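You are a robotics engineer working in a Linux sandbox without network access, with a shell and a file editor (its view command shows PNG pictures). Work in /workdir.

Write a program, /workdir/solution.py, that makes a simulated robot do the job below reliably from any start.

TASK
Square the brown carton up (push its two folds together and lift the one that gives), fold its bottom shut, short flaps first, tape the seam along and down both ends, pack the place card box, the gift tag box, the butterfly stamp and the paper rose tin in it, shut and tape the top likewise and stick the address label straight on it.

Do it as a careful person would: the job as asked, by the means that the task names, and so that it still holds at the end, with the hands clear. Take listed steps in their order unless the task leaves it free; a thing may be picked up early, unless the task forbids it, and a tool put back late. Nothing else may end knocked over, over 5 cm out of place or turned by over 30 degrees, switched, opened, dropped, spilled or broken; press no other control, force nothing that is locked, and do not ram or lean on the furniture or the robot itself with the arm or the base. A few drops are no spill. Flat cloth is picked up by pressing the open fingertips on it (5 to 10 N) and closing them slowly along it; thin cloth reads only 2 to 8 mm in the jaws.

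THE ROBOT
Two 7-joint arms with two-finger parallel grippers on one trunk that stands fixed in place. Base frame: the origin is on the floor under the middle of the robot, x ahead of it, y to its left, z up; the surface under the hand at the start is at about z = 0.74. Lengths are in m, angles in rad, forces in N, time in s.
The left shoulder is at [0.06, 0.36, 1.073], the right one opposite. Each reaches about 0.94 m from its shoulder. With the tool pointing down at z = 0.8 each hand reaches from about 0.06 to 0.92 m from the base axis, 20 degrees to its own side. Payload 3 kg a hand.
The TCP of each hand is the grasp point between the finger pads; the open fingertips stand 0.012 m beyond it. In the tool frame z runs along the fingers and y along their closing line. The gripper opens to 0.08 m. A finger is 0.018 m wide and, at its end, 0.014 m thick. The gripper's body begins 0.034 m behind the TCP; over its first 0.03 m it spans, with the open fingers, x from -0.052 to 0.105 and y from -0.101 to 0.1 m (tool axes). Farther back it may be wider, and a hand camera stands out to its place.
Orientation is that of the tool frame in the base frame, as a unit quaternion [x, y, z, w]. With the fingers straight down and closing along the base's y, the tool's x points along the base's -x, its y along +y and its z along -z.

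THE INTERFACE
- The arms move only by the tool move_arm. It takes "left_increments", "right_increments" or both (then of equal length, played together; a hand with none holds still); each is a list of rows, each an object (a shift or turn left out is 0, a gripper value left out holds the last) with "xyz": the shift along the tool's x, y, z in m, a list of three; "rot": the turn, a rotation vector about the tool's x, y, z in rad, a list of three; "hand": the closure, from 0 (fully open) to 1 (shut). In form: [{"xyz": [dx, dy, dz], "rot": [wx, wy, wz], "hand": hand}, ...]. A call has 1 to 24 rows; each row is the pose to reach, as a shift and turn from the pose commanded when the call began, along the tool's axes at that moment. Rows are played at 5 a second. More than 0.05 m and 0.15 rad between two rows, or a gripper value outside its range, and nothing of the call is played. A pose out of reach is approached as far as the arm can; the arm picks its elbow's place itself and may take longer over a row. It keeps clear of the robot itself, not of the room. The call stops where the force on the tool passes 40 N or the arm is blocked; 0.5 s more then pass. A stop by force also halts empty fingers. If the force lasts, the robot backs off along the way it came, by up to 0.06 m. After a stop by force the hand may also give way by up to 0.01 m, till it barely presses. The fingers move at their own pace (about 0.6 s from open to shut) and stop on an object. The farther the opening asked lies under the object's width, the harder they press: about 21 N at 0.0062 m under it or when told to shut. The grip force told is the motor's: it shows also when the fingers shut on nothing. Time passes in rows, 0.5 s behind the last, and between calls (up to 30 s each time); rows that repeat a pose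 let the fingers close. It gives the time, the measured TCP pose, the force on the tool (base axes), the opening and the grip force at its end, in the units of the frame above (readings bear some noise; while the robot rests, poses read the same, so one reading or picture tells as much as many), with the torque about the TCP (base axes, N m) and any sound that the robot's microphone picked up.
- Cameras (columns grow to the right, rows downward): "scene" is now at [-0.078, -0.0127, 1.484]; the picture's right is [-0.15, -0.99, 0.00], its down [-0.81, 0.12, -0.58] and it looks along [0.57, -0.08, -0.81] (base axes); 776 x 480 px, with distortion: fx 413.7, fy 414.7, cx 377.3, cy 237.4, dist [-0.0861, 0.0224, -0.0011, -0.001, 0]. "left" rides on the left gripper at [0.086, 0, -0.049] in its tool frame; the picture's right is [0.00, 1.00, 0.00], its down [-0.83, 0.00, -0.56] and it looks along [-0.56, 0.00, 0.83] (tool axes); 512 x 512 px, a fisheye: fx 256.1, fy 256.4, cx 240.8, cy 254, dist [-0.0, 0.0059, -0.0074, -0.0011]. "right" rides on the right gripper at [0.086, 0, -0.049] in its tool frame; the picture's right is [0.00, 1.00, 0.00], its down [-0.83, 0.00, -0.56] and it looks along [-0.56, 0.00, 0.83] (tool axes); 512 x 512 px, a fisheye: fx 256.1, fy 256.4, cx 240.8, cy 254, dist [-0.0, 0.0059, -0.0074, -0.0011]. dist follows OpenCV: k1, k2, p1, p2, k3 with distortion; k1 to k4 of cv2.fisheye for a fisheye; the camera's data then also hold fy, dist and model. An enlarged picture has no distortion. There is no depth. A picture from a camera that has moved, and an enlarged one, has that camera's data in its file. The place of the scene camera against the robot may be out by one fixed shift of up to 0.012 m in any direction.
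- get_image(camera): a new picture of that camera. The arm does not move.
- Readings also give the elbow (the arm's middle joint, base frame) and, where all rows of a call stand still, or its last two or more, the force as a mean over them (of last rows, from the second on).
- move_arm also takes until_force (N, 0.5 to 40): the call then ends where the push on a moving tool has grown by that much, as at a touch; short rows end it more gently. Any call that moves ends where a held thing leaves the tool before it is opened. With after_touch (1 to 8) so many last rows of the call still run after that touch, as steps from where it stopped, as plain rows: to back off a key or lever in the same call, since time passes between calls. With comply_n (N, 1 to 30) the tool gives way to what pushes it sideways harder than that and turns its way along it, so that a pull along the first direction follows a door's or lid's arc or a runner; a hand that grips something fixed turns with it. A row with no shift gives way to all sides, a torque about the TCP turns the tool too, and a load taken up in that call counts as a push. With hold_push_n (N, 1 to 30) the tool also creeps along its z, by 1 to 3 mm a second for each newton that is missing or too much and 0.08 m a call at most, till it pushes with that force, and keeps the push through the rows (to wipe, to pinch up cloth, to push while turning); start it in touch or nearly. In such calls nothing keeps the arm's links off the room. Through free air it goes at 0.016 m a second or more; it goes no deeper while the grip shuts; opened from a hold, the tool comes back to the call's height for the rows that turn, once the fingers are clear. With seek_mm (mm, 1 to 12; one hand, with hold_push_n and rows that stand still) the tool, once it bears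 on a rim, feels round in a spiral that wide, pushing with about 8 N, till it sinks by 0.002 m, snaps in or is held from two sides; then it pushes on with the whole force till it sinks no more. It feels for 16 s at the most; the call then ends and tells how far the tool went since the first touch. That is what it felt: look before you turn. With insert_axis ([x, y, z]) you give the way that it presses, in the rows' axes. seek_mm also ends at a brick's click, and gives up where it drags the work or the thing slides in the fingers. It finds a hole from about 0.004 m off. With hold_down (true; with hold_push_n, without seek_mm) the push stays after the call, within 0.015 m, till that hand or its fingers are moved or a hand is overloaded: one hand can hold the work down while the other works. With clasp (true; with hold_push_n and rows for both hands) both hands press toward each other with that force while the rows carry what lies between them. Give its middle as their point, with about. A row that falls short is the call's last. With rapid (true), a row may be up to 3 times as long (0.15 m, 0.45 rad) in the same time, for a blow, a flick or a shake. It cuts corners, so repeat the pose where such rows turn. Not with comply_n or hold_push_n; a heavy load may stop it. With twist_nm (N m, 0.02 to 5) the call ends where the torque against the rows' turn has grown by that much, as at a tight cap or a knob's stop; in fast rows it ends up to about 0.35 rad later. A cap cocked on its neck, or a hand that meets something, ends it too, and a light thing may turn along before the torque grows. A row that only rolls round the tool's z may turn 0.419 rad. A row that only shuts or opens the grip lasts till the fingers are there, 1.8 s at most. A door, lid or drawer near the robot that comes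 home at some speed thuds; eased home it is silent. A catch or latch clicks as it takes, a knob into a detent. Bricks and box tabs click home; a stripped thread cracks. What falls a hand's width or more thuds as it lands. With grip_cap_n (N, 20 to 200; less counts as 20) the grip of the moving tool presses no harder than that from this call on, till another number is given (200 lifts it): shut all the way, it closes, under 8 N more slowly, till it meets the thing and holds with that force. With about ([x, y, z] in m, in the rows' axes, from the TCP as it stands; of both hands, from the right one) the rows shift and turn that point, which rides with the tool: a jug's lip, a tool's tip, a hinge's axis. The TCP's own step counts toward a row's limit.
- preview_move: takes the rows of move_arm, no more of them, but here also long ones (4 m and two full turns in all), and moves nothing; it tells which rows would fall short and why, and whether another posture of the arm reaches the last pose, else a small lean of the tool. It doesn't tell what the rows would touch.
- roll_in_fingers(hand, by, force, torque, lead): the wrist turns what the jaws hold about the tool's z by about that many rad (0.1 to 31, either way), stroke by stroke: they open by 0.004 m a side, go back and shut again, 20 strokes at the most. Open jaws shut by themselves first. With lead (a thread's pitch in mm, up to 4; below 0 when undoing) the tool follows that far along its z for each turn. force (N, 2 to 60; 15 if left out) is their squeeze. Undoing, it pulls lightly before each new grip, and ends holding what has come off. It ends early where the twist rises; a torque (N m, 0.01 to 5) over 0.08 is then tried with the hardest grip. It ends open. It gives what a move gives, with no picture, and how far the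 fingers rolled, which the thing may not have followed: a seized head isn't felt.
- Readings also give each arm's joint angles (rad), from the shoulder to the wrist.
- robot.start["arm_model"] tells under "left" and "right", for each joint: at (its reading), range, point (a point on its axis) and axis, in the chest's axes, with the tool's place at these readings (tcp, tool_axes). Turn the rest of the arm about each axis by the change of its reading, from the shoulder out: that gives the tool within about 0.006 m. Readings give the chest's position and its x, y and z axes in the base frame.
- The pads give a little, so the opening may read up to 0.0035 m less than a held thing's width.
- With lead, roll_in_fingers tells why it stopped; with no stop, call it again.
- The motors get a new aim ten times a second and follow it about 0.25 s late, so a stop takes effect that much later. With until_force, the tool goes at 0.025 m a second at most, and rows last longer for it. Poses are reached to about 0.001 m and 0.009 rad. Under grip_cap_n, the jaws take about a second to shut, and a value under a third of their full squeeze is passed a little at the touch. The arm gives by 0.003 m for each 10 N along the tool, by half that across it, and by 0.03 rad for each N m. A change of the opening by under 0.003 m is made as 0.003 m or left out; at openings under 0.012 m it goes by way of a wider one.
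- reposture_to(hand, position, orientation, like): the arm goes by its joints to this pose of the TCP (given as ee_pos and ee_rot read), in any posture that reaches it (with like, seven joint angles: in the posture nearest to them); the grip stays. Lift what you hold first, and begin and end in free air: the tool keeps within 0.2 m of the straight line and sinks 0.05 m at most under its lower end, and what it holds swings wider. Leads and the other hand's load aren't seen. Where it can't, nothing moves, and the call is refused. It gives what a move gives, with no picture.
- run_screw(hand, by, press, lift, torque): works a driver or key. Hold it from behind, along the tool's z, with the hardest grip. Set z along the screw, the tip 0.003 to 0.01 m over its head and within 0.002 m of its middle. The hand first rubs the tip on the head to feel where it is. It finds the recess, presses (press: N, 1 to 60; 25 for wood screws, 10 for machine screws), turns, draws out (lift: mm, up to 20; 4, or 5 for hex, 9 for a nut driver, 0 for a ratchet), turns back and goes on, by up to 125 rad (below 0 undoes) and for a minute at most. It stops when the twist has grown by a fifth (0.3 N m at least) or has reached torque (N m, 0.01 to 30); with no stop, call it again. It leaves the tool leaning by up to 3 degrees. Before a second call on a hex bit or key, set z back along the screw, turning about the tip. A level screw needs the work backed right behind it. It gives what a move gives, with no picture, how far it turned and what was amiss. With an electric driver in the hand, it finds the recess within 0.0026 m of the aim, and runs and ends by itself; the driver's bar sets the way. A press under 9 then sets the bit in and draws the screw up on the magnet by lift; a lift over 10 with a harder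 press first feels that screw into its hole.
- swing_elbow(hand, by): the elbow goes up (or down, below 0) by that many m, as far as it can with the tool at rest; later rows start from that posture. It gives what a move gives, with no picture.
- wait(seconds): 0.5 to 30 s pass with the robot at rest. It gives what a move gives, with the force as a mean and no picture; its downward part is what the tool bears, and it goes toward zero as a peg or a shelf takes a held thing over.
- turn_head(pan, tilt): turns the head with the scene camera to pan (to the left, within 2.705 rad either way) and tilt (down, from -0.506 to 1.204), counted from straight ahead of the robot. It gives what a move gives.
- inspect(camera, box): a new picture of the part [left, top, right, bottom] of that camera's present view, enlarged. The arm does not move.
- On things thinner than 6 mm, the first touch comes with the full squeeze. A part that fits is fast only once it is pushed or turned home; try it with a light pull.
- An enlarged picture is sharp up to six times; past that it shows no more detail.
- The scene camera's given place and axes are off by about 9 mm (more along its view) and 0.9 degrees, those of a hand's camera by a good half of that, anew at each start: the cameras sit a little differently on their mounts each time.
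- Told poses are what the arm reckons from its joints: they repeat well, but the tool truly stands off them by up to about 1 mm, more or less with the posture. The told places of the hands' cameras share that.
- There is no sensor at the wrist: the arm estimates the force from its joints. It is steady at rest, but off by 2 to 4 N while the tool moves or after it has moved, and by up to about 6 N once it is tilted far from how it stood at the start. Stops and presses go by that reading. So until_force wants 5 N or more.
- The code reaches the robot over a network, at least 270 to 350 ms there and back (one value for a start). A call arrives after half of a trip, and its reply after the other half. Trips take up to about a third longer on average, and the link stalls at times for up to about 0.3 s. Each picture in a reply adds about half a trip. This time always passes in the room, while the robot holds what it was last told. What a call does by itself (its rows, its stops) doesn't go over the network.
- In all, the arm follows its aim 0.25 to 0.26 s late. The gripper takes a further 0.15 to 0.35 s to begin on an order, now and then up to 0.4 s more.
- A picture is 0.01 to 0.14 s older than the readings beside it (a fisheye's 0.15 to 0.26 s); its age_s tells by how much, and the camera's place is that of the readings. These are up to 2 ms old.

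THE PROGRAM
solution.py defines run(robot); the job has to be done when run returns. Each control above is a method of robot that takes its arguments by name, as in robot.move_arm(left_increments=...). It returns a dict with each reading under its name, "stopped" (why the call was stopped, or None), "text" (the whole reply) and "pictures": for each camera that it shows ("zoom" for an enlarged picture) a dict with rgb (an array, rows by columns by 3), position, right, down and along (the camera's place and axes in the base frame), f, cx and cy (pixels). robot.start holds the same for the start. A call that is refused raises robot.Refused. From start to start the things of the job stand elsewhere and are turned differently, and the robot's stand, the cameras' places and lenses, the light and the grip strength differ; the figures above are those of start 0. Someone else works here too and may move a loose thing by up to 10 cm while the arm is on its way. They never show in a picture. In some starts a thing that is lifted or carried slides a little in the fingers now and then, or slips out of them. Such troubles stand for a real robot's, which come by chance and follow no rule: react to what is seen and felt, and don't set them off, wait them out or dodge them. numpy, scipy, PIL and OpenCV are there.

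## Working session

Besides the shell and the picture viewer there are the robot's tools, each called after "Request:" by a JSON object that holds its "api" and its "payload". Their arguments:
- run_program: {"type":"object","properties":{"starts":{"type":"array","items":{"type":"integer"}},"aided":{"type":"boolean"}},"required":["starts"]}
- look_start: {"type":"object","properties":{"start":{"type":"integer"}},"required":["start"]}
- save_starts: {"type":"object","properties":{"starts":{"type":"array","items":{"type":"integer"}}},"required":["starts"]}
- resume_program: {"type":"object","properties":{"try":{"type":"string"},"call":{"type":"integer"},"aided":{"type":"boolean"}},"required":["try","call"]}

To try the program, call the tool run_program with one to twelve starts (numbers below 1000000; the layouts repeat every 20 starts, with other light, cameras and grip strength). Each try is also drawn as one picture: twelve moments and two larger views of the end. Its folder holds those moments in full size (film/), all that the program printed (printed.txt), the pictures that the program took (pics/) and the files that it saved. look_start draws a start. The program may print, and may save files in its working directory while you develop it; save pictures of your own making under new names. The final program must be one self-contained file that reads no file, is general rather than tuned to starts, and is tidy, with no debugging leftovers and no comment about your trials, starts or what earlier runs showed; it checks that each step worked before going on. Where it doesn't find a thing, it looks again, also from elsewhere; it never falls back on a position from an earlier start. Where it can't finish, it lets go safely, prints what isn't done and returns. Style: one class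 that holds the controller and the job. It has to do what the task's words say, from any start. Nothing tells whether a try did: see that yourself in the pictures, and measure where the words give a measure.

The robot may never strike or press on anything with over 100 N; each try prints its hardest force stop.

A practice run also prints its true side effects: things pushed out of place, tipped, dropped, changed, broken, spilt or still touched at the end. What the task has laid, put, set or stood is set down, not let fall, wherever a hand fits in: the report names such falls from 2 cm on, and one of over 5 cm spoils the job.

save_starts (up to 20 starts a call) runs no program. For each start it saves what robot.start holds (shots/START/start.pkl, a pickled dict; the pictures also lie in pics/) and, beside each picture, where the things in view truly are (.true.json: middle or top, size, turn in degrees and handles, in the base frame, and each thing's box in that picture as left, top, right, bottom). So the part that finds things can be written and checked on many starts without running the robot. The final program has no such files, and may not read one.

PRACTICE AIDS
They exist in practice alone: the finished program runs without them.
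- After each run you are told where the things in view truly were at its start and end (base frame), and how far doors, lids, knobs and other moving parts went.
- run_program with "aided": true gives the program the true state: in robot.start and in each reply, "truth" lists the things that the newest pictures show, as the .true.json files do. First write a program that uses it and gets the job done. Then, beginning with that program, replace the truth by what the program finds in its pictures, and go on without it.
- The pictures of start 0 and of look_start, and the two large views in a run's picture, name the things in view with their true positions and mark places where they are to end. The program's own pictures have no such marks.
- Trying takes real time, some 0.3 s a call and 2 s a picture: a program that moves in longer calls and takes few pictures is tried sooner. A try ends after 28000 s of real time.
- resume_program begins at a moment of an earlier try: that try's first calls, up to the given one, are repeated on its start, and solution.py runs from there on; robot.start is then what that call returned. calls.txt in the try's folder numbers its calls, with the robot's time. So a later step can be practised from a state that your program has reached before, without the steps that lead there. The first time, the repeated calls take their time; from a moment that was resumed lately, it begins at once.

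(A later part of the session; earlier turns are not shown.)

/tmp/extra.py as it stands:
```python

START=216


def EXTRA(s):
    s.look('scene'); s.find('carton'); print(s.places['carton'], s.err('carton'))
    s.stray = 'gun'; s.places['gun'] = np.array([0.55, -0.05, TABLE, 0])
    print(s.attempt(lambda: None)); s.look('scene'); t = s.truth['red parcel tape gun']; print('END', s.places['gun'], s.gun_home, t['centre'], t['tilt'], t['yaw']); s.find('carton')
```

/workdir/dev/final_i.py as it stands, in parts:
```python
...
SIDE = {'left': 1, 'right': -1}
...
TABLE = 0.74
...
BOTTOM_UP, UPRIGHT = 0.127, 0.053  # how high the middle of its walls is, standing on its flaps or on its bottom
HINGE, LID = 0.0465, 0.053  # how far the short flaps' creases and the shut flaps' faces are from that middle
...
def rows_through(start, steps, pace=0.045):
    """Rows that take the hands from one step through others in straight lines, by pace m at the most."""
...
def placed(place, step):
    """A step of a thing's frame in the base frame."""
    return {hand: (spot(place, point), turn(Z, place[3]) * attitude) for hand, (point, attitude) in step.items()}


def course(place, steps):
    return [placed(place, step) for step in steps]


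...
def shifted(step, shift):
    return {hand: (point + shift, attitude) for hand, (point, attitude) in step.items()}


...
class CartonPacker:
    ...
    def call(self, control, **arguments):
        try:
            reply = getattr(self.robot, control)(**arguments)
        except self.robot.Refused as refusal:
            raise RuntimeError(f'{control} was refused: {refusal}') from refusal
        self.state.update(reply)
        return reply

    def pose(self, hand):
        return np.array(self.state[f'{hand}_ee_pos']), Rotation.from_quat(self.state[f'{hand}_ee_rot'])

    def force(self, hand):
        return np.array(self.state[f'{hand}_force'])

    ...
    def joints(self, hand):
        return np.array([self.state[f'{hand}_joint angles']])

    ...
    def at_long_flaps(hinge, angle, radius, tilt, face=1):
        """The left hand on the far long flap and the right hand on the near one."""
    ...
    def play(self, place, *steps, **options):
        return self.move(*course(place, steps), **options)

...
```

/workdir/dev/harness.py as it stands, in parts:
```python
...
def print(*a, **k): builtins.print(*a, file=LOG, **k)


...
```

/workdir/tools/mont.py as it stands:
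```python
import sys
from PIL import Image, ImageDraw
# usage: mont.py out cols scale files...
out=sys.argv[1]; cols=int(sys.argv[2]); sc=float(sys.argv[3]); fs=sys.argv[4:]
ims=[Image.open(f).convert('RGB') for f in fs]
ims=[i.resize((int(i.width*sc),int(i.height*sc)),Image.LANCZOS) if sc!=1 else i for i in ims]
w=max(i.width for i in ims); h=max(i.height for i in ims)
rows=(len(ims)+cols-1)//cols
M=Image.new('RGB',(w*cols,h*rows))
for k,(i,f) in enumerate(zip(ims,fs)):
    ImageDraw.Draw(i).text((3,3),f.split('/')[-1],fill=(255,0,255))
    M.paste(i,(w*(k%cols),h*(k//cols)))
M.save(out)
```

```bash
cd /workdir; cat tools/build.py; ls dev/x*.py | tail -5; tail -40 $(ls -t dev/x*.py | head -1); d=runs/157_start383; python3 tools/mont.py /tmp/m383.png 3 0.8 $d/pics/305_zoom.png $d/pics/308_zoom.png $d/pics/321_zoom.png $d/pics/326_zoom.png $d/pics/331_zoom.png $d/pics/339_zoom.png; cat runs/159_start391/pics/301_zoom.json
```

```text
"""build.py final | build.py FIRST LAST [-v names] [-r run] [-x extra.py]"""
import sys,glob,base64,pickle,zlib
src=''.join(open(f).read() for f in sorted(glob.glob('/workdir/src/*.py'))); a=sys.argv[1:]
if a[0]!='final':
    opt=lambda k: a[a.index(k)+1] if k in a else None
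    first,last=int(a[0]),int(a[1]); saved=None
    if opt('-r'):
        d=glob.glob('/workdir/runs/%s*'%opt('-r'))[0]; f=glob.glob(d+'/**/state_%s.pkl'%(opt('-s') or first),recursive=True)[0]; st=pickle.load(open(f,'rb'))
        import numpy as np
        st[0].setdefault('arms',pickle.load(open(d+'/joints.pkl','rb'))[1] if glob.glob(d+'/joints.pkl') else pickle.load(open('/workdir/shots/0/start.pkl','rb'))['arm_model'])
        if st[0].get('scene'): st[0]['scene']['rgb']=np.zeros((*st[0]['scene']['rgb'].shape[:2],0),np.uint8)
        saved=base64.b64encode(pickle.dumps(st)).decode(); print('resume',d.split('/')[-1],'call',st[1])
    src+='\nFIRST,LAST,VERBOSE,SAVED=%r\n'%((first,last,(opt('-v') or '').split(','),saved),)+open('/workdir/dev/harness.py').read()
    src+=open(opt('-x')).read() if opt('-x') else '\ndef EXTRA(s): pass\n'
open('/workdir/solution.py','w').write(src); compile(src,'solution.py','exec')
dev/x50.py
dev/x51.py
dev/x52.py
dev/x53.py
dev/x54.py

_sight, _slide = Dev.sight, Dev.label_slide
def sight(s, name, *a, **k):
    ok = _sight(s, name, *a, **k)
    if ok and name == 'label':
        d = np.random.default_rng(int(abs(s.places['gun'][0]) * 1e6)).choice([-9, -5, 0, 0, 5, 9]); p = s.places['label']
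        s.places['label'] = within(within(p, np.array([-0.04, 0, 0, d])), np.array([0.04, 0, 0, 0])); print('  DELTA', d)
    return ok
def slide(s, hand, place, onward):
    rel = s.relative; keep = []
    s.relative = lambda *a: keep.append(rel(*a)) or keep[-1]
    s.scores = []; r = _slide(s, hand, place, onward); del s.relative
    t = s.truth['address label']; print('  SLIDE', hand, r, s.scores, 'true', wrap(t['yaw'] + 90 - place[3], 180), t['tilt'], '#%d' % Dev.calls)
    pickle.dump((keep[0], t, place, r), open('slide_%d.pkl' % Dev.calls, 'wb'))
    return r
Dev.sight, Dev.label_slide = sight, slide
def EXTRA(s):
    if LAST > 13: return
    LABEL_PLACE[2] = 0.156 - FEEDER; LABEL_PLACE[0] = 0.01
    s.attempt(s.lay_label); s.look('scene'); t = s.truth['address label']
    print('LAID', np.round(turn(Z, -s.places['carton'][3]).apply(np.array(t['centre']) - s.places['carton'][:3]) * 1e3), wrap(t['yaw'] - s.places['carton'][3], 180), t['tilt'])
{"position": [-0.0769, -0.0, 1.4842], "right": [-0.0008, -1.0, 0.0], "down": [-0.813, 0.0007, -0.5823], "along": [0.5823, -0.0005, -0.813], "f": 767.7, "cx": 457.6, "cy": 384.3, "age_s": 0.042}
```

View /tmp/m383.png

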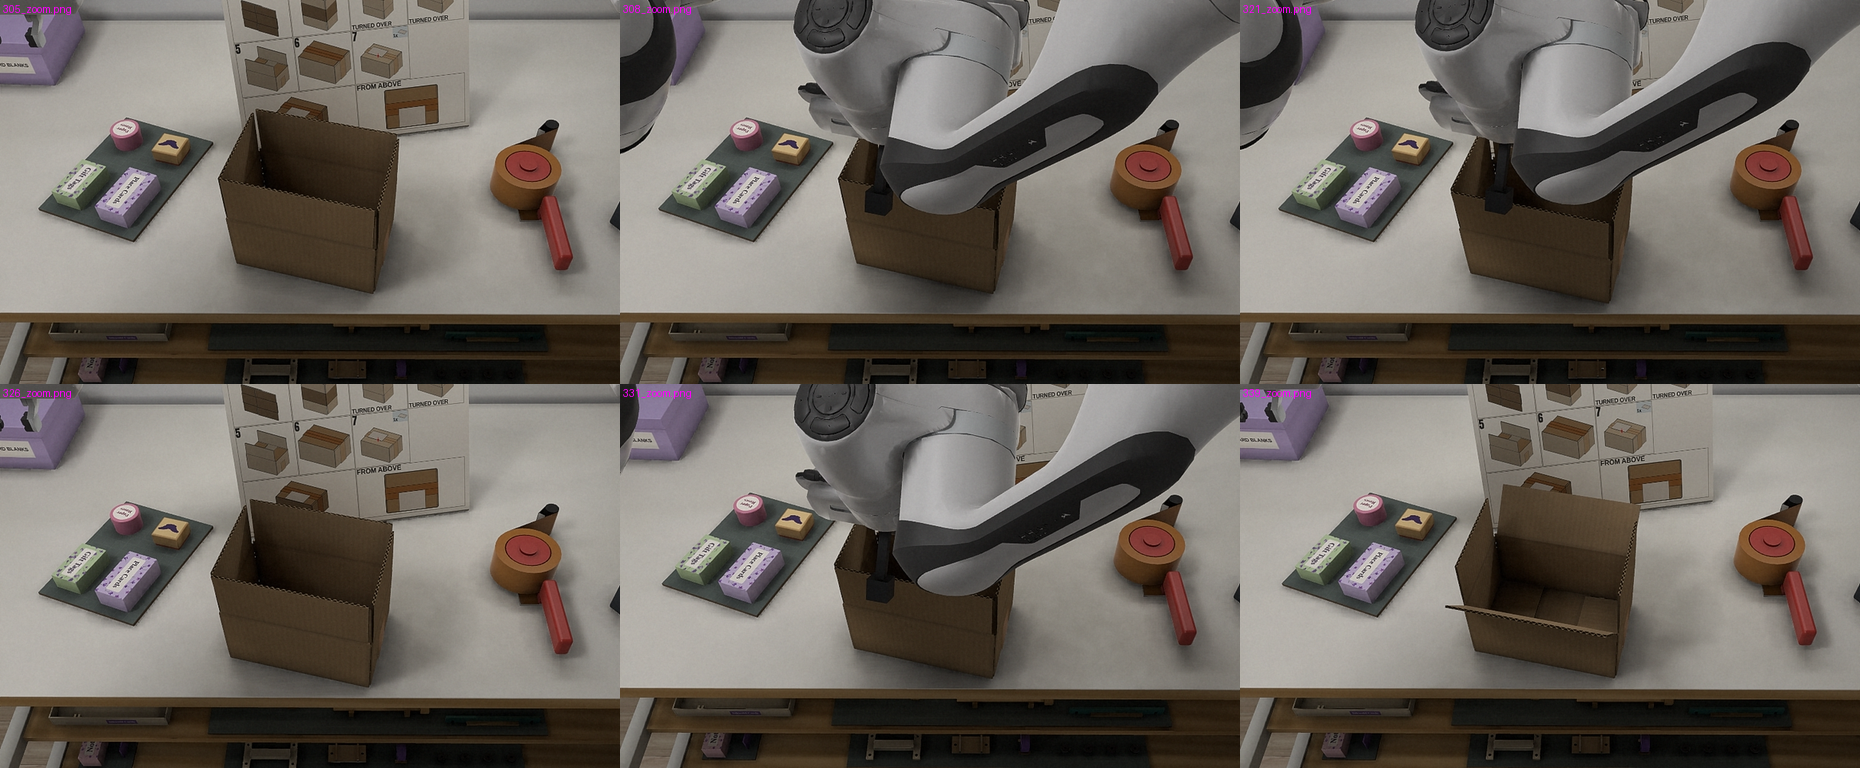

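```bash
cd /workdir; sed -n 1,80p src/00_head.py; cat > dev/probe391.py <<'EOF'

def run(robot):
    robot.start.setdefault('arm_model', None)
    s = CartonPacker(robot)
    mid = (s.pose('left')[0] + s.pose('right')[0]) / 2
    place = np.array([mid[0], mid[1], TABLE, -15.0])
    hinge = UPRIGHT + HINGE
    start = s.at_long_flaps(hinge, 14, 0.06, 30, -1)
    goal = placed(place, shifted(start, 0.08 * Z))
    print('place', place, {h: np.round(goal[h][0] - s.pose(h)[0], 4) for h in SIDE})
    place[:3] += np.mean([s.pose(h)[0] - goal[h][0] for h in SIDE], axis=0)
    def tell(tag, pic=False):
        print(tag, *[(h, np.round((s.pose(h)[0] - s.aim[h][0]) * 1e3, 1), np.round(s.force(h), 1), np.round(s.state[f'{h}_ft_torque'], 2), np.round(s.joints(h)[0], 2)) for h in SIDE])
        if pic:
            for cam in ('left', 'right', 'scene'):
                r = s.call('get_image', camera=cam)
            for t in r.get('truth', []):
                if 'carton' in t.get('name', ''): print('   ', t)
    tell('hover', True)
    s.play(place, start, pace=0.02)
    tell('start', True)
    for a in (7, 0, -5, -10, -15, -20, -25, -30, -40):
        try:
            s.play(place, s.at_long_flaps(hinge, a, 0.06, 30 + min(a, 0) / 4, -1), pace=0.007)
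        except RuntimeError as e:
            print('ERR', e); tell(a, True); break
        tell(a, a in (0, -10, -20, -30))
EOF
cat dev/final_i.py dev/probe391.py > solution.py; python3 -c "compile(open('/workdir/solution.py').read(),'s','exec')"
```

```text
"""Squares up, tapes, packs and labels a carton with two arms.

Lengths are in m and angles in degrees (joint angles in rad). A hand's pose is (position, Rotation) and a step
is {hand: pose}. A thing's place is (x, y, z, yaw), with z the level that it stands on. The carton's own frame
has y along its seam, so that x points away from the robot at a yaw of 0.
"""
import re

import cv2
import numpy as np
from scipy.ndimage import map_coordinates, median_filter
from scipy.optimize import least_squares
from scipy.spatial.transform import Rotation

X, Y, Z = np.eye(3)
SIDE = {'left': 1, 'right': -1}
OTHER = {'left': 'right', 'right': 'left'}
AXES = ('right', 'down', 'along')
TABLE = 0.74
SHOULDER = np.array([0.06, 0.36, 1.073])  # the left one
REACH = 0.74  # how far a wrist can go from its shoulder, seen from above, and still rise and sink
END, FLANK = 0.113, 0.078  # half the carton's length and width
BOTTOM_UP, UPRIGHT = 0.127, 0.053  # how high the middle of its walls is, standing on its flaps or on its bottom
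HINGE, LID = 0.0465, 0.053  # how far the short flaps' creases and the shut flaps' faces are from that middle
FEEDER = 0.075  # how high the label lies in its own frame
BOARD = 0.006  # how thick the board is on which the goods lie
DROOP = 0.005  # how much lower the handle of an upturned gun is, midway in its rocking on the hub
SPREAD = 44  # how far long flaps lean out after they have been bent level
TIP, TIP_EDGE, WRIST = np.array([(0, 0, 0.0123), (0.0088, 0, 0.0123), (0, 0, -0.207)])  # in the tool frame
BATCH = 500  # how many places are weighed at a time, which bounds the memory in use


def unit(v):
    return np.asarray(v, float) / np.linalg.norm(v)


def turn(axis, angle):
    return Rotation.from_rotvec(unit(axis) * np.radians(angle))


def heading(yaw):
    return turn(Z, yaw).apply(X)


def wrap(angle, period=360):
    return (angle + period / 2) % period - period / 2


def frame(z, x):
    """The tool frame with its fingers along z and its camera toward x."""
    z = unit(z)
    x = unit(x - z * (x @ z))
    return Rotation.from_matrix(np.c_[x, np.cross(z, x), z])


DOWN = frame(-Z, -X)


def bring(part, point, attitude):
    """The pose that brings a part of the tool to a point."""
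    return np.asarray(point, float) - attitude.apply(part), attitude


def blend(pose, other, share):
    """The pose at a share of the straight way from one pose to another."""
    spin = (pose[1].inv() * other[1]).as_rotvec()
    return pose[0] + share * (other[0] - pose[0]), pose[1] * Rotation.from_rotvec(share * spin)


def rows_through(start, steps, pace=0.045):
    """Rows that take the hands from one step through others in straight lines, by pace m at the most."""
    last, rows = start, []
    for step in steps:
        goal = {**last, **step}
        count = max(1, *(int(np.ceil(max(np.linalg.norm(goal[hand][0] - point) / pace,
                                         (attitude.inv() * goal[hand][1]).magnitude() / 0.14)))
                         for hand, (point, attitude) in last.items()))
        rows += [{hand: blend(last[hand], goal[hand], k / count) for hand in start} for k in range(1, count + 1)]
        last = rows[-1]
    return rows
```

Request:
{"api": "resume_program", "payload": {"try": "159_start391", "call": 261, "aided": true}}

```text
start 391: the program ran to its end; ended at 615 s after 28 calls; force stops 0; side effects: carton back top is still touched; carton front top is still touched; picture: runs/160_start391/film.png
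truly, at the start (base frame, m): brown carton middle [0.634, 0.079, 0.742], turned -90.0 degrees; place card box middle [0.631, 0.294, 0.762], turned 123.0 degrees; brown carton inside top [0.589, 0.079, 0.818], turned -90.0 degrees; gift tag box middle [0.578, 0.372, 0.76], turned 123.0 degrees; butterfly stamp middle [0.742, 0.365, 0.759], turned 128.0 degrees; paper rose tin middle [0.691, 0.445, 0.762], turned 123.0 degrees; address label middle [0.632, -0.492, 0.815], turned -112.0 degrees; order board middle [0.658, 0.367, 0.743], turned 123.0 degrees; brown carton back bottom flap middle [0.544, -0.071, 0.751], turned to 0.0 degrees (shut 90.0, open 0.0); brown carton right bottom flap middle [0.547, -0.106, 0.744], turned to -0.0 degrees (shut 90.0, open 0.0); brown carton front bottom flap middle [0.545, 0.079, 0.742], turned to 0.0 degrees (shut 90.0, open 0.0); brown carton left bottom flap middle [0.549, 0.114, 0.748], turned to 0.0 degrees (shut 90.0, open 0.0); brown carton back wall middle [0.632, -0.071, 0.751], turned to 178.0 degrees (shut 90.0, open 0.0); brown carton left wall middle [0.634, 0.114, 0.748], turned to 2.0 degrees (shut 90.0, open 0.0); brown carton back top flap middle [0.721, -0.072, 0.751], turned to 0.0 degrees (shut 90.0, open 0.0)
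truly, at the end (base frame, m): brown carton middle [0.505, 0.075, 0.792], turned 75.0 degrees; place card box middle [0.631, 0.294, 0.762], turned 123.0 degrees; brown carton inside top [0.58, 0.055, 0.748], turned 75.0 degrees; gift tag box middle [0.578, 0.372, 0.76], turned 123.0 degrees; butterfly stamp middle [0.742, 0.365, 0.759], turned 128.0 degrees; paper rose tin middle [0.691, 0.445, 0.762], turned 123.0 degrees; address label middle [0.632, -0.492, 0.815], turned -112.0 degrees; brown carton back top flap middle [0.677, 0.035, 0.874], turned to -37.0 degrees (shut 90.0, open 0.0); brown carton front top flap middle [0.483, 0.081, 0.874], turned to -36.8 degrees (shut 90.0, open 0.0); brown carton back wall middle [0.655, 0.041, 0.792], turned to 92.4 degrees (shut 90.0, open 0.0); brown carton right top flap middle [0.609, 0.165, 0.877], turned to 1.4 degrees (shut 90.0, open 0.0); brown carton left top flap middle [0.551, -0.049, 0.877], turned to 1.4 degrees (shut 90.0, open 0.0); brown carton back bottom flap middle [0.618, 0.051, 0.742], turned to 90.1 degrees (shut 90.0, open 0.0); brown carton front bottom flap middle [0.542, 0.065, 0.742], turned to 90.2 degrees (shut 90.0, open 0.0); brown carton right wall middle [0.61, 0.166, 0.792], turned to 87.6 degrees (shut 90.0, open 0.0); brown carton left wall middle [0.551, -0.05, 0.792], turned to 87.6 degrees (shut 90.0, open 0.0)
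truly, parts that move: brown carton back bottom flap turns from 90 (shut) to 0 (open) degrees: 0 at the start, 0 to 90.3 on the way, 90.1 at the end; brown carton right bottom flap turns from 90 (shut) to 0 (open) degrees: -0 at the start, -0 to 162.8 on the way, 90 at the end; brown carton front bottom flap turns from 90 (shut) to 0 (open) degrees: 0 at the start, 0 to 90.4 on the way, 90.2 at the end; brown carton left bottom flap turns from 90 (shut) to 0 (open) degrees: 0 at the start, 0 to 172 on the way, 90 at the end; brown carton back wall turns from 90 (shut) to 0 (open) degrees: 178 at the start, 45.8 to 178 on the way, 92.4 at the end; brown carton left wall turns from 90 (shut) to 0 (open) degrees: 2 at the start, 2 to 134.2 on the way, 87.6 at the end; brown carton back top flap turns from 90 (shut) to 0 (open) degrees: 0 at the start, -37 to 0.7 on the way, -37 at the end; brown carton left top flap turns from 90 (shut) to 0 (open) degrees: 0 at the start, 0 to 3.5 on the way, 1.4 at the end
    {'name': 'brown carton', 'centre': [0.505, 0.075, 0.792], 'size': [0.22, 0.101, 0.004], 'yaw': 75.0, 'tilt': 90, 'foot_top_z': [0.742, 0.843]}
    {'name': 'brown carton inside', 'top': [0.58, 0.055, 0.748], 'size': [0.208, 0.138], 'yaw': 75.0}
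    {'name': 'brown carton back top flap', 'centre': [0.672, 0.036, 0.877], 'handles': [[0.685, 0.033, 0.903]], 'moves': 'turns', 'axis': [-0.26, -0.97, 0.0], 'pivot': [0.655, 0.041, 0.843], 'now': -27.3, 'shut_open': [90.0, 0.0]}
    {'name': 'brown carton front top flap', 'centre': [0.489, 0.079, 0.877], 'handles': [[0.477, 0.083, 0.904]], 'moves': 'turns', 'axis': [0.26, 0.97, 0.0], 'pivot': [0.505, 0.075, 0.843], 'now': -25.9, 'shut_open': [90.0, 0.0]}
    {'name': 'brown carton back wall', 'centre': [0.655, 0.041, 0.792], 'moves': 'turns', 'axis': [0.0, 0.0, -1.0], 'pivot': [0.682, 0.147, 0.792], 'now': 92.4, 'shut_open': [90.0, 0.0]}
    {'name': 'brown carton right top flap', 'centre': [0.609, 0.165, 0.877], 'handles': [[0.609, 0.164, 0.907]], 'moves': 'turns', 'axis': [0.98, -0.22, 0.0], 'pivot': [0.609, 0.166, 0.839], 'now': 1.4, 'shut_open': [90.0, 0.0]}
    {'name': 'brown carton left top flap', 'centre': [0.551, -0.049, 0.877], 'handles': [[0.552, -0.048, 0.907]], 'moves': 'turns', 'axis': [-0.98, 0.22, 0.0], 'pivot': [0.551, -0.05, 0.839], 'now': 1.4, 'shut_open': [90.0, 0.0]}
    {'name': 'brown carton back bottom flap', 'centre': [0.618, 0.051, 0.742], 'handles': [[0.599, 0.093, 0.742]], 'moves': 'turns', 'axis': [0.26, 0.97, 0.0], 'pivot': [0.655, 0.041, 0.742], 'now': 90.1, 'shut_open': [90.0, 0.0]}
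    {'name': 'brown carton front bottom flap', 'centre': [0.542, 0.065, 0.742], 'handles': [[0.562, 0.023, 0.742]], 'moves': 'turns', 'axis': [-0.26, -0.97, 0.0], 'pivot': [0.505, 0.075, 0.742], 'now': 90.2, 'shut_open': [90.0, 0.0]}
    {'name': 'brown carton right wall', 'centre': [0.61, 0.166, 0.792], 'moves': 'turns', 'axis': [0.0, 0.0, -1.0], 'pivot': [0.536, 0.181, 0.792], 'now': 87.6, 'shut_open': [90.0, 0.0]}
    {'name': 'brown carton left wall', 'centre': [0.551, -0.05, 0.792], 'moves': 'turns', 'axis': [0.0, 0.0, -1.0], 'pivot': [0.625, -0.065, 0.792], 'now': 87.6, 'shut_open': [90.0, 0.0]}
-40 ('left', array([-0.7, -0.3,  2. ]), array([-5.2,  2.9,  5. ]), array([-0.13, -0.14,  0.07]), array([ 0.02,  1.16,  0.94,  0.94, -0.69,  1.68,  0.48])) ('right', array([0.5, 0. , 2. ]), array([ 5. , -3.1,  2.3]), array([ 0.34, -0.1 ,  0.05]), array([ 0.48,  0.39,  0.42,  2.05, -0.77,  0.71,  1.7 ]))
```

```bash
cd /workdir; cp dev/final_i.py solution.py; grep -v "^    {" runs/160_start391/printed.txt | sed 's/array//g'; grep "'brown carton'," runs/160_start391/printed.txt | cut -c1-140; ls runs/160_start391/pics | grep png | tr '\n' ' '
```

```text
place [  0.5807    0.06075   0.74    -15.     ] {'left': ([-0.0001, -0.0003,  0.0011]), 'right': ([0.0001, 0.0003, 0.0006])}
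hover ('left', ([0., 0., 0.]), ([0.5, 1.7, 1.6]), ([-0.13, -0.21,  0.3 ]), ([-0.01,  1.06,  1.  ,  0.95, -0.57,  1.94,  0.52])) ('right', ([0., 0., 0.]), ([ 0.6, -2.7, -2.3]), ([ 0.29, -0.14,  0.16]), ([ 0.47,  0.29,  0.39,  1.99, -0.84,  0.8 ,  1.68]))
start ('left', ([ 0.4, -1.1, -0.1]), ([0.5, 1.5, 2.2]), ([-0.16, -0.18,  0.14]), ([-0.05,  1.13,  0.98,  1.06, -0.62,  1.78,  0.53])) ('right', ([ 0.4, -0.6,  0.7]), ([ 1.2, -2.6, -1.5]), ([ 0.42, -0.08,  0.2 ]), ([ 0.52,  0.43,  0.32,  2.  , -1.  ,  0.72,  1.83]))
7 ('left', ([-0.2, -0.2,  0.4]), ([-1.3,  4.1,  2.9]), ([-0.39, -0.2 ,  0.16]), ([-0.03,  1.14,  0.98,  1.02, -0.62,  1.81,  0.52])) ('right', ([0.5, 0.1, 0.6]), ([ 1.2, -1.7, -1.2]), ([ 0.35, -0.19,  0.02]), ([ 0.52,  0.42,  0.32,  2.  , -1.  ,  0.72,  1.84]))
0 ('left', ([-0.4, -0.4, -0.5]), ([-2.1,  3.4,  4.2]), ([-0.13, -0.23,  0.25]), ([ 0.  ,  1.17,  0.96,  0.94, -0.63,  1.83,  0.5 ])) ('right', ([ 0.2, -0.4, -0.3]), ([ 4. , -2.2,  1.4]), ([ 0.44,  0.18, -0.01]), ([ 0.53,  0.41,  0.33,  2.02, -0.99,  0.73,  1.85]))
-5 ('left', ([-0. , -0.7,  0.1]), ([-3. ,  2.9,  2.5]), ([-0.48, -0.23,  0.16]), ([ 0.01,  1.17,  0.96,  0.93, -0.64,  1.83,  0.49])) ('right', ([ 0.5, -0.8,  0.5]), ([ 4.1, -1.6, -1.5]), ([ 0.25,  0.05, -0.02]), ([ 0.52,  0.4 ,  0.34,  2.02, -0.96,  0.72,  1.82]))
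-10 ('left', ([-1. , -0.8,  0.1]), ([-5.1,  3. ,  1.7]), ([-0.21, -0.41,  0.24]), ([ 0.01,  1.16,  0.96,  0.94, -0.64,  1.8 ,  0.49])) ('right', ([ 1.2, -0.7,  0.5]), ([ 5.4, -4.1, -0.5]), ([ 0.39,  0.13, -0.11]), ([ 0.52,  0.4 ,  0.35,  2.02, -0.93,  0.73,  1.8 ]))
-15 ('left', ([-0.2, -1.1, -0.4]), ([-5.9,  3.9,  2.2]), ([-0.22, -0.25,  0.18]), ([ 0.02,  1.16,  0.95,  0.93, -0.65,  1.78,  0.49])) ('right', ([ 0.6, -0.3,  0.9]), ([ 5.3, -3. ,  0.1]), ([0.39, 0.04, 0.1 ]), ([ 0.5 ,  0.39,  0.36,  2.03, -0.9 ,  0.72,  1.78]))
-20 ('left', ([-1.1, -0.8, -0.4]), ([-4.9,  4.4,  0.2]), ([-0.19, -0.22,  0.16]), ([ 0.01,  1.16,  0.95,  0.94, -0.66,  1.77,  0.48])) ('right', ([ 1.2, -0.7,  0.1]), ([ 5.4, -2.6, -1. ]), ([ 0.26, -0.03, -0.02]), ([ 0.5 ,  0.39,  0.37,  2.04, -0.88,  0.72,  1.76]))
-25 ('left', ([-0.7, -0.7, -0.1]), ([-5.3,  2.9,  0.5]), ([-0.24, -0.13,  0.28]), ([ 0.02,  1.16,  0.94,  0.94, -0.66,  1.74,  0.48])) ('right', ([ 1.6, -1.1,  0.1]), ([ 6. , -2.6, -2.6]), ([0.38, 0.02, 0.03]), ([ 0.49,  0.39,  0.38,  2.04, -0.85,  0.72,  1.75]))
-30 ('left', ([-1.2, -0.9,  1.5]), ([-5.1,  3.2,  3.5]), ([-0.12, -0.21,  0.31]), ([ 0.02,  1.16,  0.94,  0.93, -0.67,  1.73,  0.48])) ('right', ([ 1.7, -0.9,  1.8]), ([ 5.8, -2.9,  1.5]), ([ 0.22, -0.15, -0.04]), ([ 0.49,  0.39,  0.39,  2.05, -0.82,  0.71,  1.74]))
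-40 ('left', ([-0.7, -0.3,  2. ]), ([-5.2,  2.9,  5. ]), ([-0.13, -0.14,  0.07]), ([ 0.02,  1.16,  0.94,  0.94, -0.69,  1.68,  0.48])) ('right', ([0.5, 0. , 2. ]), ([ 5. , -3.1,  2.3]), ([ 0.34, -0.1 ,  0.05]), ([ 0.48,  0.39,  0.42,  2.05, -0.77,  0.71,  1.7 ]))
    {'name': 'brown carton', 'centre': [0.506, 0.077, 0.792], 'size': [0.22, 0.101, 0.004], 'yaw': 74.0, 'tilt': 90, 'foot_top_z': [0.742, 0
    {'name': 'brown carton', 'centre': [0.506, 0.077, 0.792], 'size': [0.22, 0.101, 0.004], 'yaw': 74.0, 'tilt': 90, 'foot_top_z': [0.742, 0
    {'name': 'brown carton', 'centre': [0.506, 0.076, 0.792], 'size': [0.22, 0.101, 0.004], 'yaw': 75.0, 'tilt': 90, 'foot_top_z': [0.742, 0
    {'name': 'brown carton', 'centre': [0.506, 0.075, 0.792], 'size': [0.22, 0.101, 0.004], 'yaw': 75.0, 'tilt': 90, 'foot_top_z': [0.742, 0
    {'name': 'brown carton', 'centre': [0.506, 0.075, 0.792], 'size': [0.22, 0.101, 0.004], 'yaw': 75.0, 'tilt': 90, 'foot_top_z': [0.742, 0
    {'name': 'brown carton', 'centre': [0.505, 0.075, 0.792], 'size': [0.22, 0.101, 0.004], 'yaw': 75.0, 'tilt': 90, 'foot_top_z': [0.742, 0
305_zoom.png 306_left.png 307_right.png 308_scene.png 310_left.png 311_right.png 312_scene.png 315_left.png 316_right.png 317_scene.png 320_left.png 321_right.png 322_scene.png 325_left.png 326_right.png 327_scene.png 330_left.png 331_right.png 332_scene.png 
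```

```bash
cd /workdir; python3 - <<'EOF'
t=open('dev/probe391.py').read()
head=t[:t.index("    tell('hover', True)")]
open('dev/probe_head.py','w').write(head.replace("if 'carton' in t.get('name', ''): print('   ', t)","if t.get('name') in ('brown carton', 'brown carton back top flap', 'brown carton front top flap'): print('   ', t['name'], t['centre'], t.get('yaw'), t.get('tilt'), t.get('now'))"))
open('dev/probe_b.py','w').write('''    bending = [s.at_long_flaps(hinge, angle, 0.06, 30 + angle / 4, -1) for angle in range(0, -91, -15)]
    s.play(place, start, pace=0.02)
    tell('start')
    print(len(rows_through(s.aim, course(place, bending), 0.007)))
    try:
        s.play(place, *bending, pace=0.007)
    except RuntimeError as e:
        print('ERR', e, s.state['text'])
    tell('end', True)
''')
EOF
cat dev/final_i.py dev/probe_head.py dev/probe_b.py > solution.py; python3 -c "compile(open('/workdir/solution.py').read(),'s','exec')"
```

```text
(no output)
```

Request:
{"api": "resume_program", "payload": {"try": "159_start391", "call": 261, "aided": true}}

```text
start 391: the program ran to its end; ended at 602 s after 5 calls; force stops 0; side effects: carton back top is still touched; carton front top is still touched; picture: runs/161_start391/film.png
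truly, at the start (base frame, m): brown carton middle [0.634, 0.079, 0.742], turned -90.0 degrees; place card box middle [0.631, 0.294, 0.762], turned 123.0 degrees; brown carton inside top [0.589, 0.079, 0.818], turned -90.0 degrees; gift tag box middle [0.578, 0.372, 0.76], turned 123.0 degrees; butterfly stamp middle [0.742, 0.365, 0.759], turned 128.0 degrees; paper rose tin middle [0.691, 0.445, 0.762], turned 123.0 degrees; address label middle [0.632, -0.492, 0.815], turned -112.0 degrees; order board middle [0.658, 0.367, 0.743], turned 123.0 degrees; brown carton back bottom flap middle [0.544, -0.071, 0.751], turned to 0.0 degrees (shut 90.0, open 0.0); brown carton right bottom flap middle [0.547, -0.106, 0.744], turned to -0.0 degrees (shut 90.0, open 0.0); brown carton front bottom flap middle [0.545, 0.079, 0.742], turned to 0.0 degrees (shut 90.0, open 0.0); brown carton left bottom flap middle [0.549, 0.114, 0.748], turned to 0.0 degrees (shut 90.0, open 0.0); brown carton back wall middle [0.632, -0.071, 0.751], turned to 178.0 degrees (shut 90.0, open 0.0); brown carton left wall middle [0.634, 0.114, 0.748], turned to 2.0 degrees (shut 90.0, open 0.0); brown carton back top flap middle [0.721, -0.072, 0.751], turned to 0.0 degrees (shut 90.0, open 0.0)
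truly, at the end (base frame, m): brown carton middle [0.505, 0.075, 0.792], turned 75.0 degrees; place card box middle [0.631, 0.294, 0.762], turned 123.0 degrees; brown carton inside top [0.579, 0.055, 0.748], turned 75.0 degrees; gift tag box middle [0.578, 0.372, 0.76], turned 123.0 degrees; butterfly stamp middle [0.742, 0.365, 0.759], turned 128.0 degrees; paper rose tin middle [0.691, 0.445, 0.762], turned 123.0 degrees; address label middle [0.632, -0.492, 0.815], turned -112.0 degrees; brown carton back top flap middle [0.692, 0.031, 0.844], turned to -88.4 degrees (shut 90.0, open 0.0); brown carton front top flap middle [0.468, 0.086, 0.845], turned to -87.4 degrees (shut 90.0, open 0.0); brown carton back wall middle [0.655, 0.041, 0.792], turned to 92.4 degrees (shut 90.0, open 0.0); brown carton back bottom flap middle [0.618, 0.051, 0.742], turned to 90.1 degrees (shut 90.0, open 0.0); brown carton front bottom flap middle [0.542, 0.065, 0.742], turned to 90.3 degrees (shut 90.0, open 0.0); brown carton right top flap middle [0.609, 0.165, 0.877], turned to 1.5 degrees (shut 90.0, open 0.0); brown carton left top flap middle [0.551, -0.049, 0.877], turned to 1.5 degrees (shut 90.0, open 0.0); brown carton right wall middle [0.61, 0.166, 0.792], turned to 87.6 degrees (shut 90.0, open 0.0); brown carton left wall middle [0.551, -0.05, 0.792], turned to 87.6 degrees (shut 90.0, open 0.0)
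truly, parts that move: brown carton back bottom flap turns from 90 (shut) to 0 (open) degrees: 0 at the start, 0 to 90.2 on the way, 90.1 at the end; brown carton right bottom flap turns from 90 (shut) to 0 (open) degrees: -0 at the start, -0 to -0 on the way, -0 at the end; brown carton front bottom flap turns from 90 (shut) to 0 (open) degrees: 0 at the start, 0 to 90.3 on the way, 90.3 at the end; brown carton left bottom flap turns from 90 (shut) to 0 (open) degrees: 0 at the start, 0 to 0 on the way, 0 at the end; brown carton back wall turns from 90 (shut) to 0 (open) degrees: 178 at the start, 92.4 to 178 on the way, 92.4 at the end; brown carton left wall turns from 90 (shut) to 0 (open) degrees: 2 at the start, 2 to 87.6 on the way, 87.6 at the end; brown carton back top flap turns from 90 (shut) to 0 (open) degrees: 0 at the start, -88.4 to 0.4 on the way, -88.4 at the end; brown carton front top flap turns from 90 (shut) to 0 (open) degrees: 1 at the start, -87.4 to 1 on the way, -87.4 at the end
place [  0.5807    0.06075   0.74    -15.     ] {'left': array([-0.0001, -0.0003,  0.0011]), 'right': array([0.0001, 0.0003, 0.0006])}
start ('left', array([ 0.4, -1.1,  0. ]), array([1. , 1.4, 2.4]), array([-0.03, -0.13,  0.17]), array([-0.06,  1.13,  0.99,  1.06, -0.62,  1.79,  0.53])) ('right', array([ 0.6, -0.4,  0.3]), array([ 1.9, -2.8, -0.6]), array([0.24, 0.15, 0.11]), array([ 0.52,  0.43,  0.32,  2.  , -1.  ,  0.71,  1.84]))
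20
end ('left', array([-0. , -1.4,  2.5]), array([-2.5,  2.9,  6.2]), array([-0.38, -0.04,  0.2 ]), array([-0.06,  1.17,  0.94,  1.13, -0.83,  1.35,  0.54])) ('right', array([ 0.8, -0.3,  2.1]), array([ 2.4, -2.2,  4. ]), array([ 0.14,  0.05, -0.09]), array([ 0.4 ,  0.49,  0.49,  2.05, -0.58,  0.66,  1.56]))
    brown carton [0.505, 0.075, 0.792] 75.0 90 None
    brown carton back top flap [0.692, 0.031, 0.844] None None -88.4
    brown carton front top flap [0.468, 0.086, 0.845] None None -87.4
```

```bash
cd /workdir; cp dev/final_i.py solution.py; cat runs/161_start391/printed.txt | sed 's/array//g' | cut -c1-900 | head -40; ls runs/161_start391/pics | grep png | tr '\n' ' '
```

```text
place [  0.5807    0.06075   0.74    -15.     ] {'left': ([-0.0001, -0.0003,  0.0011]), 'right': ([0.0001, 0.0003, 0.0006])}
start ('left', ([ 0.4, -1.1,  0. ]), ([1. , 1.4, 2.4]), ([-0.03, -0.13,  0.17]), ([-0.06,  1.13,  0.99,  1.06, -0.62,  1.79,  0.53])) ('right', ([ 0.6, -0.4,  0.3]), ([ 1.9, -2.8, -0.6]), ([0.24, 0.15, 0.11]), ([ 0.52,  0.43,  0.32,  2.  , -1.  ,  0.71,  1.84]))
20
end ('left', ([-0. , -1.4,  2.5]), ([-2.5,  2.9,  6.2]), ([-0.38, -0.04,  0.2 ]), ([-0.06,  1.17,  0.94,  1.13, -0.83,  1.35,  0.54])) ('right', ([ 0.8, -0.3,  2.1]), ([ 2.4, -2.2,  4. ]), ([ 0.14,  0.05, -0.09]), ([ 0.4 ,  0.49,  0.49,  2.05, -0.58,  0.66,  1.56]))
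    brown carton [0.505, 0.075, 0.792] 75.0 90 None
    brown carton back top flap [0.692, 0.031, 0.844] None None -88.4
    brown carton front top flap [0.468, 0.086, 0.845] None None -87.4
306_zoom.png 309_left.png 310_right.png 311_scene.png 
```

```bash
cd /workdir; grep -l "40 N" runs/*/printed.txt | wc -l; grep "40 N" runs/1[3-5]*/printed.txt | cut -c1-170; cat > dev/probe_c.py <<'EOF'
    bending = [s.at_long_flaps(hinge, angle, 0.06, 30 + angle / 4, -1) for angle in range(0, -31, -15)]
    s.play(place, start, pace=0.02)
    rng = np.random.default_rng(1)
    for k in range(24):
        p = place + rng.uniform(-1, 1, 4) * (0.002, 0.004, 0.001, 1.5)
        try:
            s.play(p, start, pace=0.02)
            s.play(p, *bending, pace=0.007)
            print(k, np.round(s.force('left')), np.round(s.force('right')))
        except RuntimeError as e:
            print('ERR', k, e, s.state['text']); break
    tell('end', True)
EOF
cat dev/final_i.py dev/probe_head.py dev/probe_c.py > solution.py; python3 -c "compile(open('/workdir/solution.py').read(),'s','exec')"
```

```text
27
runs/133_start300/printed.txt:Trouble: stopped in row 1 (right hand): the force on the tool passed its limit at 40 N (the readings are from after the stop); the commanded
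runs/133_start304/printed.txt:Trouble: stopped in row 1 (right hand): the force on the tool passed its limit at 40 N (the readings are from after the stop); the commanded
runs/135_start310/printed.txt:Trouble: stopped in row 3 (left hand): the force on the tool passed its limit at 40 N (the readings are from after the stop); the commanded 
runs/135_start312/printed.txt:Trouble: stopped in row 5 (left hand): the force on the tool passed its limit at 40 N (the readings are from after the stop); the commanded 
runs/135_start315/printed.txt:Trouble: stopped in row 7 (left hand): the force on the tool passed its limit at 40 N (the readings are from after the stop); the commanded 
runs/135_start326/printed.txt:Trouble: stopped in row 4 (left hand): the force on the tool passed its limit at 40 N (the readings are from after the stop); the commanded 
runs/138_start326/printed.txt:stopped in row 4 (left hand): the force on the tool passed its limit at 40 N (the readings are from after the stop); the commanded pose is n
runs/139_start326/printed.txt:stopped stopped in row 4 (left hand): the force on the tool passed its limit at 40 N (the readings are from after the stop); the commanded p
runs/145_start356/printed.txt:Trouble: stopped in row 5 (right hand): the force on the tool passed its limit at 40 N (the readings are from after the stop); the commanded
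runs/152_start345/printed.txt:Trouble: stopped in row 4 (right hand): the force on the tool passed its limit at 40 N (the readings are from after the stop); the commanded
runs/152_start347/printed.txt:Trouble: stopped in row 3 (right hand): the force on the tool passed its limit at 40 N (the readings are from after the stop); the commanded
runs/153_start362/printed.txt:Trouble: stopped in row 2 (right hand): the force on the tool passed its limit at 40 N (the readings are from after the stop); the commanded
runs/157_start383/printed.txt:Trouble: stopped in row 7 (right hand): the force on the tool passed its limit at 40 N (the readings are from after the stop); the commanded
runs/157_start384/printed.txt:Trouble: stopped in row 1 (right hand): the force on the tool passed its limit at 40 N (the readings are from after the stop); the commanded
runs/159_start391/printed.txt:Trouble: stopped in row 7 (right hand): the force on the tool passed its limit at 40 N (the readings are from after the stop); the commanded
runs/159_start391/printed.txt:Trouble: stopped in row 3 (left hand): the force on the tool passed its limit at 40 N (the readings are from after the stop) (hand on the ot
```

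Request:
{"api": "resume_program", "payload": {"try": "159_start391", "call": 261, "aided": true}}

```text
start 391: the program ran to its end; ended at 695 s after 52 calls; force stops 0; side effects: carton back top is still touched; carton front top is still touched; picture: runs/162_start391/film.png
truly, at the start (base frame, m): brown carton middle [0.634, 0.079, 0.742], turned -90.0 degrees; place card box middle [0.631, 0.294, 0.762], turned 123.0 degrees; brown carton inside top [0.589, 0.079, 0.818], turned -90.0 degrees; gift tag box middle [0.578, 0.372, 0.76], turned 123.0 degrees; butterfly stamp middle [0.742, 0.365, 0.759], turned 128.0 degrees; paper rose tin middle [0.691, 0.445, 0.762], turned 123.0 degrees; address label middle [0.632, -0.492, 0.815], turned -112.0 degrees; order board middle [0.658, 0.367, 0.743], turned 123.0 degrees; brown carton back bottom flap middle [0.544, -0.071, 0.751], turned to 0.0 degrees (shut 90.0, open 0.0); brown carton right bottom flap middle [0.547, -0.106, 0.744], turned to -0.0 degrees (shut 90.0, open 0.0); brown carton front bottom flap middle [0.545, 0.079, 0.742], turned to 0.0 degrees (shut 90.0, open 0.0); brown carton left bottom flap middle [0.549, 0.114, 0.748], turned to 0.0 degrees (shut 90.0, open 0.0); brown carton back wall middle [0.632, -0.071, 0.751], turned to 178.0 degrees (shut 90.0, open 0.0); brown carton left wall middle [0.634, 0.114, 0.748], turned to 2.0 degrees (shut 90.0, open 0.0); brown carton back top flap middle [0.721, -0.072, 0.751], turned to 0.0 degrees (shut 90.0, open 0.0)
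truly, at the end (base frame, m): brown carton middle [0.5, 0.077, 0.792], turned 75.0 degrees; place card box middle [0.631, 0.294, 0.762], turned 123.0 degrees; brown carton inside top [0.574, 0.057, 0.748], turned 75.0 degrees; gift tag box middle [0.578, 0.372, 0.76], turned 123.0 degrees; butterfly stamp middle [0.742, 0.365, 0.759], turned 128.0 degrees; paper rose tin middle [0.691, 0.445, 0.762], turned 123.0 degrees; address label middle [0.632, -0.492, 0.815], turned -112.0 degrees; brown carton front top flap middle [0.485, 0.081, 0.878], turned to -23.2 degrees (shut 90.0, open 0.0); brown carton back top flap middle [0.67, 0.037, 0.875], turned to -34.3 degrees (shut 90.0, open 0.0); brown carton back wall middle [0.649, 0.043, 0.792], turned to 92.4 degrees (shut 90.0, open 0.0); brown carton left top flap middle [0.545, -0.047, 0.877], turned to 1.3 degrees (shut 90.0, open 0.0); brown carton right top flap middle [0.604, 0.167, 0.877], turned to 1.3 degrees (shut 90.0, open 0.0); brown carton front bottom flap middle [0.537, 0.067, 0.742], turned to 90.1 degrees (shut 90.0, open 0.0); brown carton back bottom flap middle [0.613, 0.053, 0.742], turned to 90.0 degrees (shut 90.0, open 0.0); brown carton left wall middle [0.545, -0.048, 0.792], turned to 87.6 degrees (shut 90.0, open 0.0); brown carton right wall middle [0.604, 0.168, 0.792], turned to 87.6 degrees (shut 90.0, open 0.0)
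truly, parts that move: brown carton back bottom flap turns from 90 (shut) to 0 (open) degrees: 0 at the start, 0 to 90.2 on the way, 90 at the end; brown carton right bottom flap turns from 90 (shut) to 0 (open) degrees: -0 at the start, -0 to -0 on the way, -0 at the end; brown carton front bottom flap turns from 90 (shut) to 0 (open) degrees: 0 at the start, 0 to 90.3 on the way, 90.1 at the end; brown carton left bottom flap turns from 90 (shut) to 0 (open) degrees: 0 at the start, 0 to 0 on the way, 0 at the end; brown carton back wall turns from 90 (shut) to 0 (open) degrees: 178 at the start, 92.4 to 178 on the way, 92.4 at the end; brown carton left wall turns from 90 (shut) to 0 (open) degrees: 2 at the start, 2 to 87.6 on the way, 87.6 at the end; brown carton back top flap turns from 90 (shut) to 0 (open) degrees: 0 at the start, -34.3 to 0.4 on the way, -34.3 at the end; brown carton front top flap turns from 90 (shut) to 0 (open) degrees: 1 at the start, -25.6 to 8.9 on the way, -23.2 at the end
place [  0.5807    0.06075   0.74    -15.     ] {'left': array([-0.0001, -0.0003,  0.0011]), 'right': array([0.0001, 0.0003, 0.0006])}
0 [-5.  3.  4.] [ 7. -3.  2.]
1 [-4.  3.  3.] [ 7. -2. -1.]
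2 [-3.  2.  5.] [ 6. -3.  0.]
3 [-4.  3.  4.] [ 4. -2. -2.]
4 [-4.  2.  4.] [ 5. -2. -0.]
5 [-4.  2.  3.] [ 6. -4.  2.]
6 [-4.  3.  3.] [ 6. -3.  0.]
7 [-4.  3.  4.] [ 5. -2. -1.]
8 [-4.  3.  2.] [ 7. -4. -1.]
9 [-2.  3.  3.] [ 4. -3. -1.]
10 [-4.  1.  4.] [ 5. -4. -2.]
11 [-2.  3.  4.] [ 5. -2.  0.]
12 [-3.  1.  3.] [ 5. -3. -1.]
13 [-5.  4.  5.] [ 6. -2. -0.]
14 [-3.  2.  5.] [ 5. -4. -1.]
15 [-6.  3.  2.] [ 5. -3. -2.]
16 [-4.  3.  4.] [ 6. -3. -1.]
17 [-4.  3.  4.] [ 4. -3.  0.]
18 [-2.  1.  2.] [ 4. -3. -0.]
19 [-4.  2.  3.] [ 4. -2. -0.]
20 [-5.  1.  2.] [ 7. -2.  1.]
21 [-3.  2.  4.] [ 5. -3.  1.]
22 [-4.  3.  3.] [ 7. -3.  1.]
23 [-3.  3.  2.] [ 6. -3. -2.]
end ('left', array([-0.2, -1.4, -0.3]), array([-3. ,  3.2,  2.5]), array([-0.37, -0.06,  0.28]), array([ 0.04,  1.16,  0.91,  0.91, -0.65,  1.72,  0.47])) ('right', array([-0.1, -0.7, -0.6]), array([ 5.7, -3.1, -2.3]), array([ 0.52, -0.26, -0.19]), array([ 0.54,  0.38,  0.34,  2.06, -0.8 ,  0.7 ,  1.72]))
    brown carton [0.5, 0.077, 0.792] 75.0 90 None
    brown carton front top flap [0.485, 0.081, 0.878] None None -23.2
    brown carton back top flap [0.67, 0.037, 0.875] None None -34.3
```

```bash
cd /workdir; cp dev/final_i.py solution.py; cat runs/162_start391/printed.txt | sed 's/array//g' | cut -c1-900 | tail -50
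```

```text
place [  0.5807    0.06075   0.74    -15.     ] {'left': ([-0.0001, -0.0003,  0.0011]), 'right': ([0.0001, 0.0003, 0.0006])}
0 [-5.  3.  4.] [ 7. -3.  2.]
1 [-4.  3.  3.] [ 7. -2. -1.]
2 [-3.  2.  5.] [ 6. -3.  0.]
3 [-4.  3.  4.] [ 4. -2. -2.]
4 [-4.  2.  4.] [ 5. -2. -0.]
5 [-4.  2.  3.] [ 6. -4.  2.]
6 [-4.  3.  3.] [ 6. -3.  0.]
7 [-4.  3.  4.] [ 5. -2. -1.]
8 [-4.  3.  2.] [ 7. -4. -1.]
9 [-2.  3.  3.] [ 4. -3. -1.]
10 [-4.  1.  4.] [ 5. -4. -2.]
11 [-2.  3.  4.] [ 5. -2.  0.]
12 [-3.  1.  3.] [ 5. -3. -1.]
13 [-5.  4.  5.] [ 6. -2. -0.]
14 [-3.  2.  5.] [ 5. -4. -1.]
15 [-6.  3.  2.] [ 5. -3. -2.]
16 [-4.  3.  4.] [ 6. -3. -1.]
17 [-4.  3.  4.] [ 4. -3.  0.]
18 [-2.  1.  2.] [ 4. -3. -0.]
19 [-4.  2.  3.] [ 4. -2. -0.]
20 [-5.  1.  2.] [ 7. -2.  1.]
21 [-3.  2.  4.] [ 5. -3.  1.]
22 [-4.  3.  3.] [ 7. -3.  1.]
23 [-3.  3.  2.] [ 6. -3. -2.]
end ('left', ([-0.2, -1.4, -0.3]), ([-3. ,  3.2,  2.5]), ([-0.37, -0.06,  0.28]), ([ 0.04,  1.16,  0.91,  0.91, -0.65,  1.72,  0.47])) ('right', ([-0.1, -0.7, -0.6]), ([ 5.7, -3.1, -2.3]), ([ 0.52, -0.26, -0.19]), ([ 0.54,  0.38,  0.34,  2.06, -0.8 ,  0.7 ,  1.72]))
    brown carton [0.5, 0.077, 0.792] 75.0 90 None
    brown carton front top flap [0.485, 0.081, 0.878] None None -23.2
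    brown carton back top flap [0.67, 0.037, 0.875] None None -34.3
```

```bash
cd /workdir; cat > solution.py <<'EOF'
def run(robot):
    print(robot.start.get('text'))
    for cam in ('left', 'right', 'scene'):
        r = robot.get_image(camera=cam)
    for t in r.get('truth', []):
        if 'carton' in t['name']: print(t['name'], t.get('centre'), t.get('yaw'), t.get('tilt'), t.get('now'))
EOF
```

```text
(no output)
```

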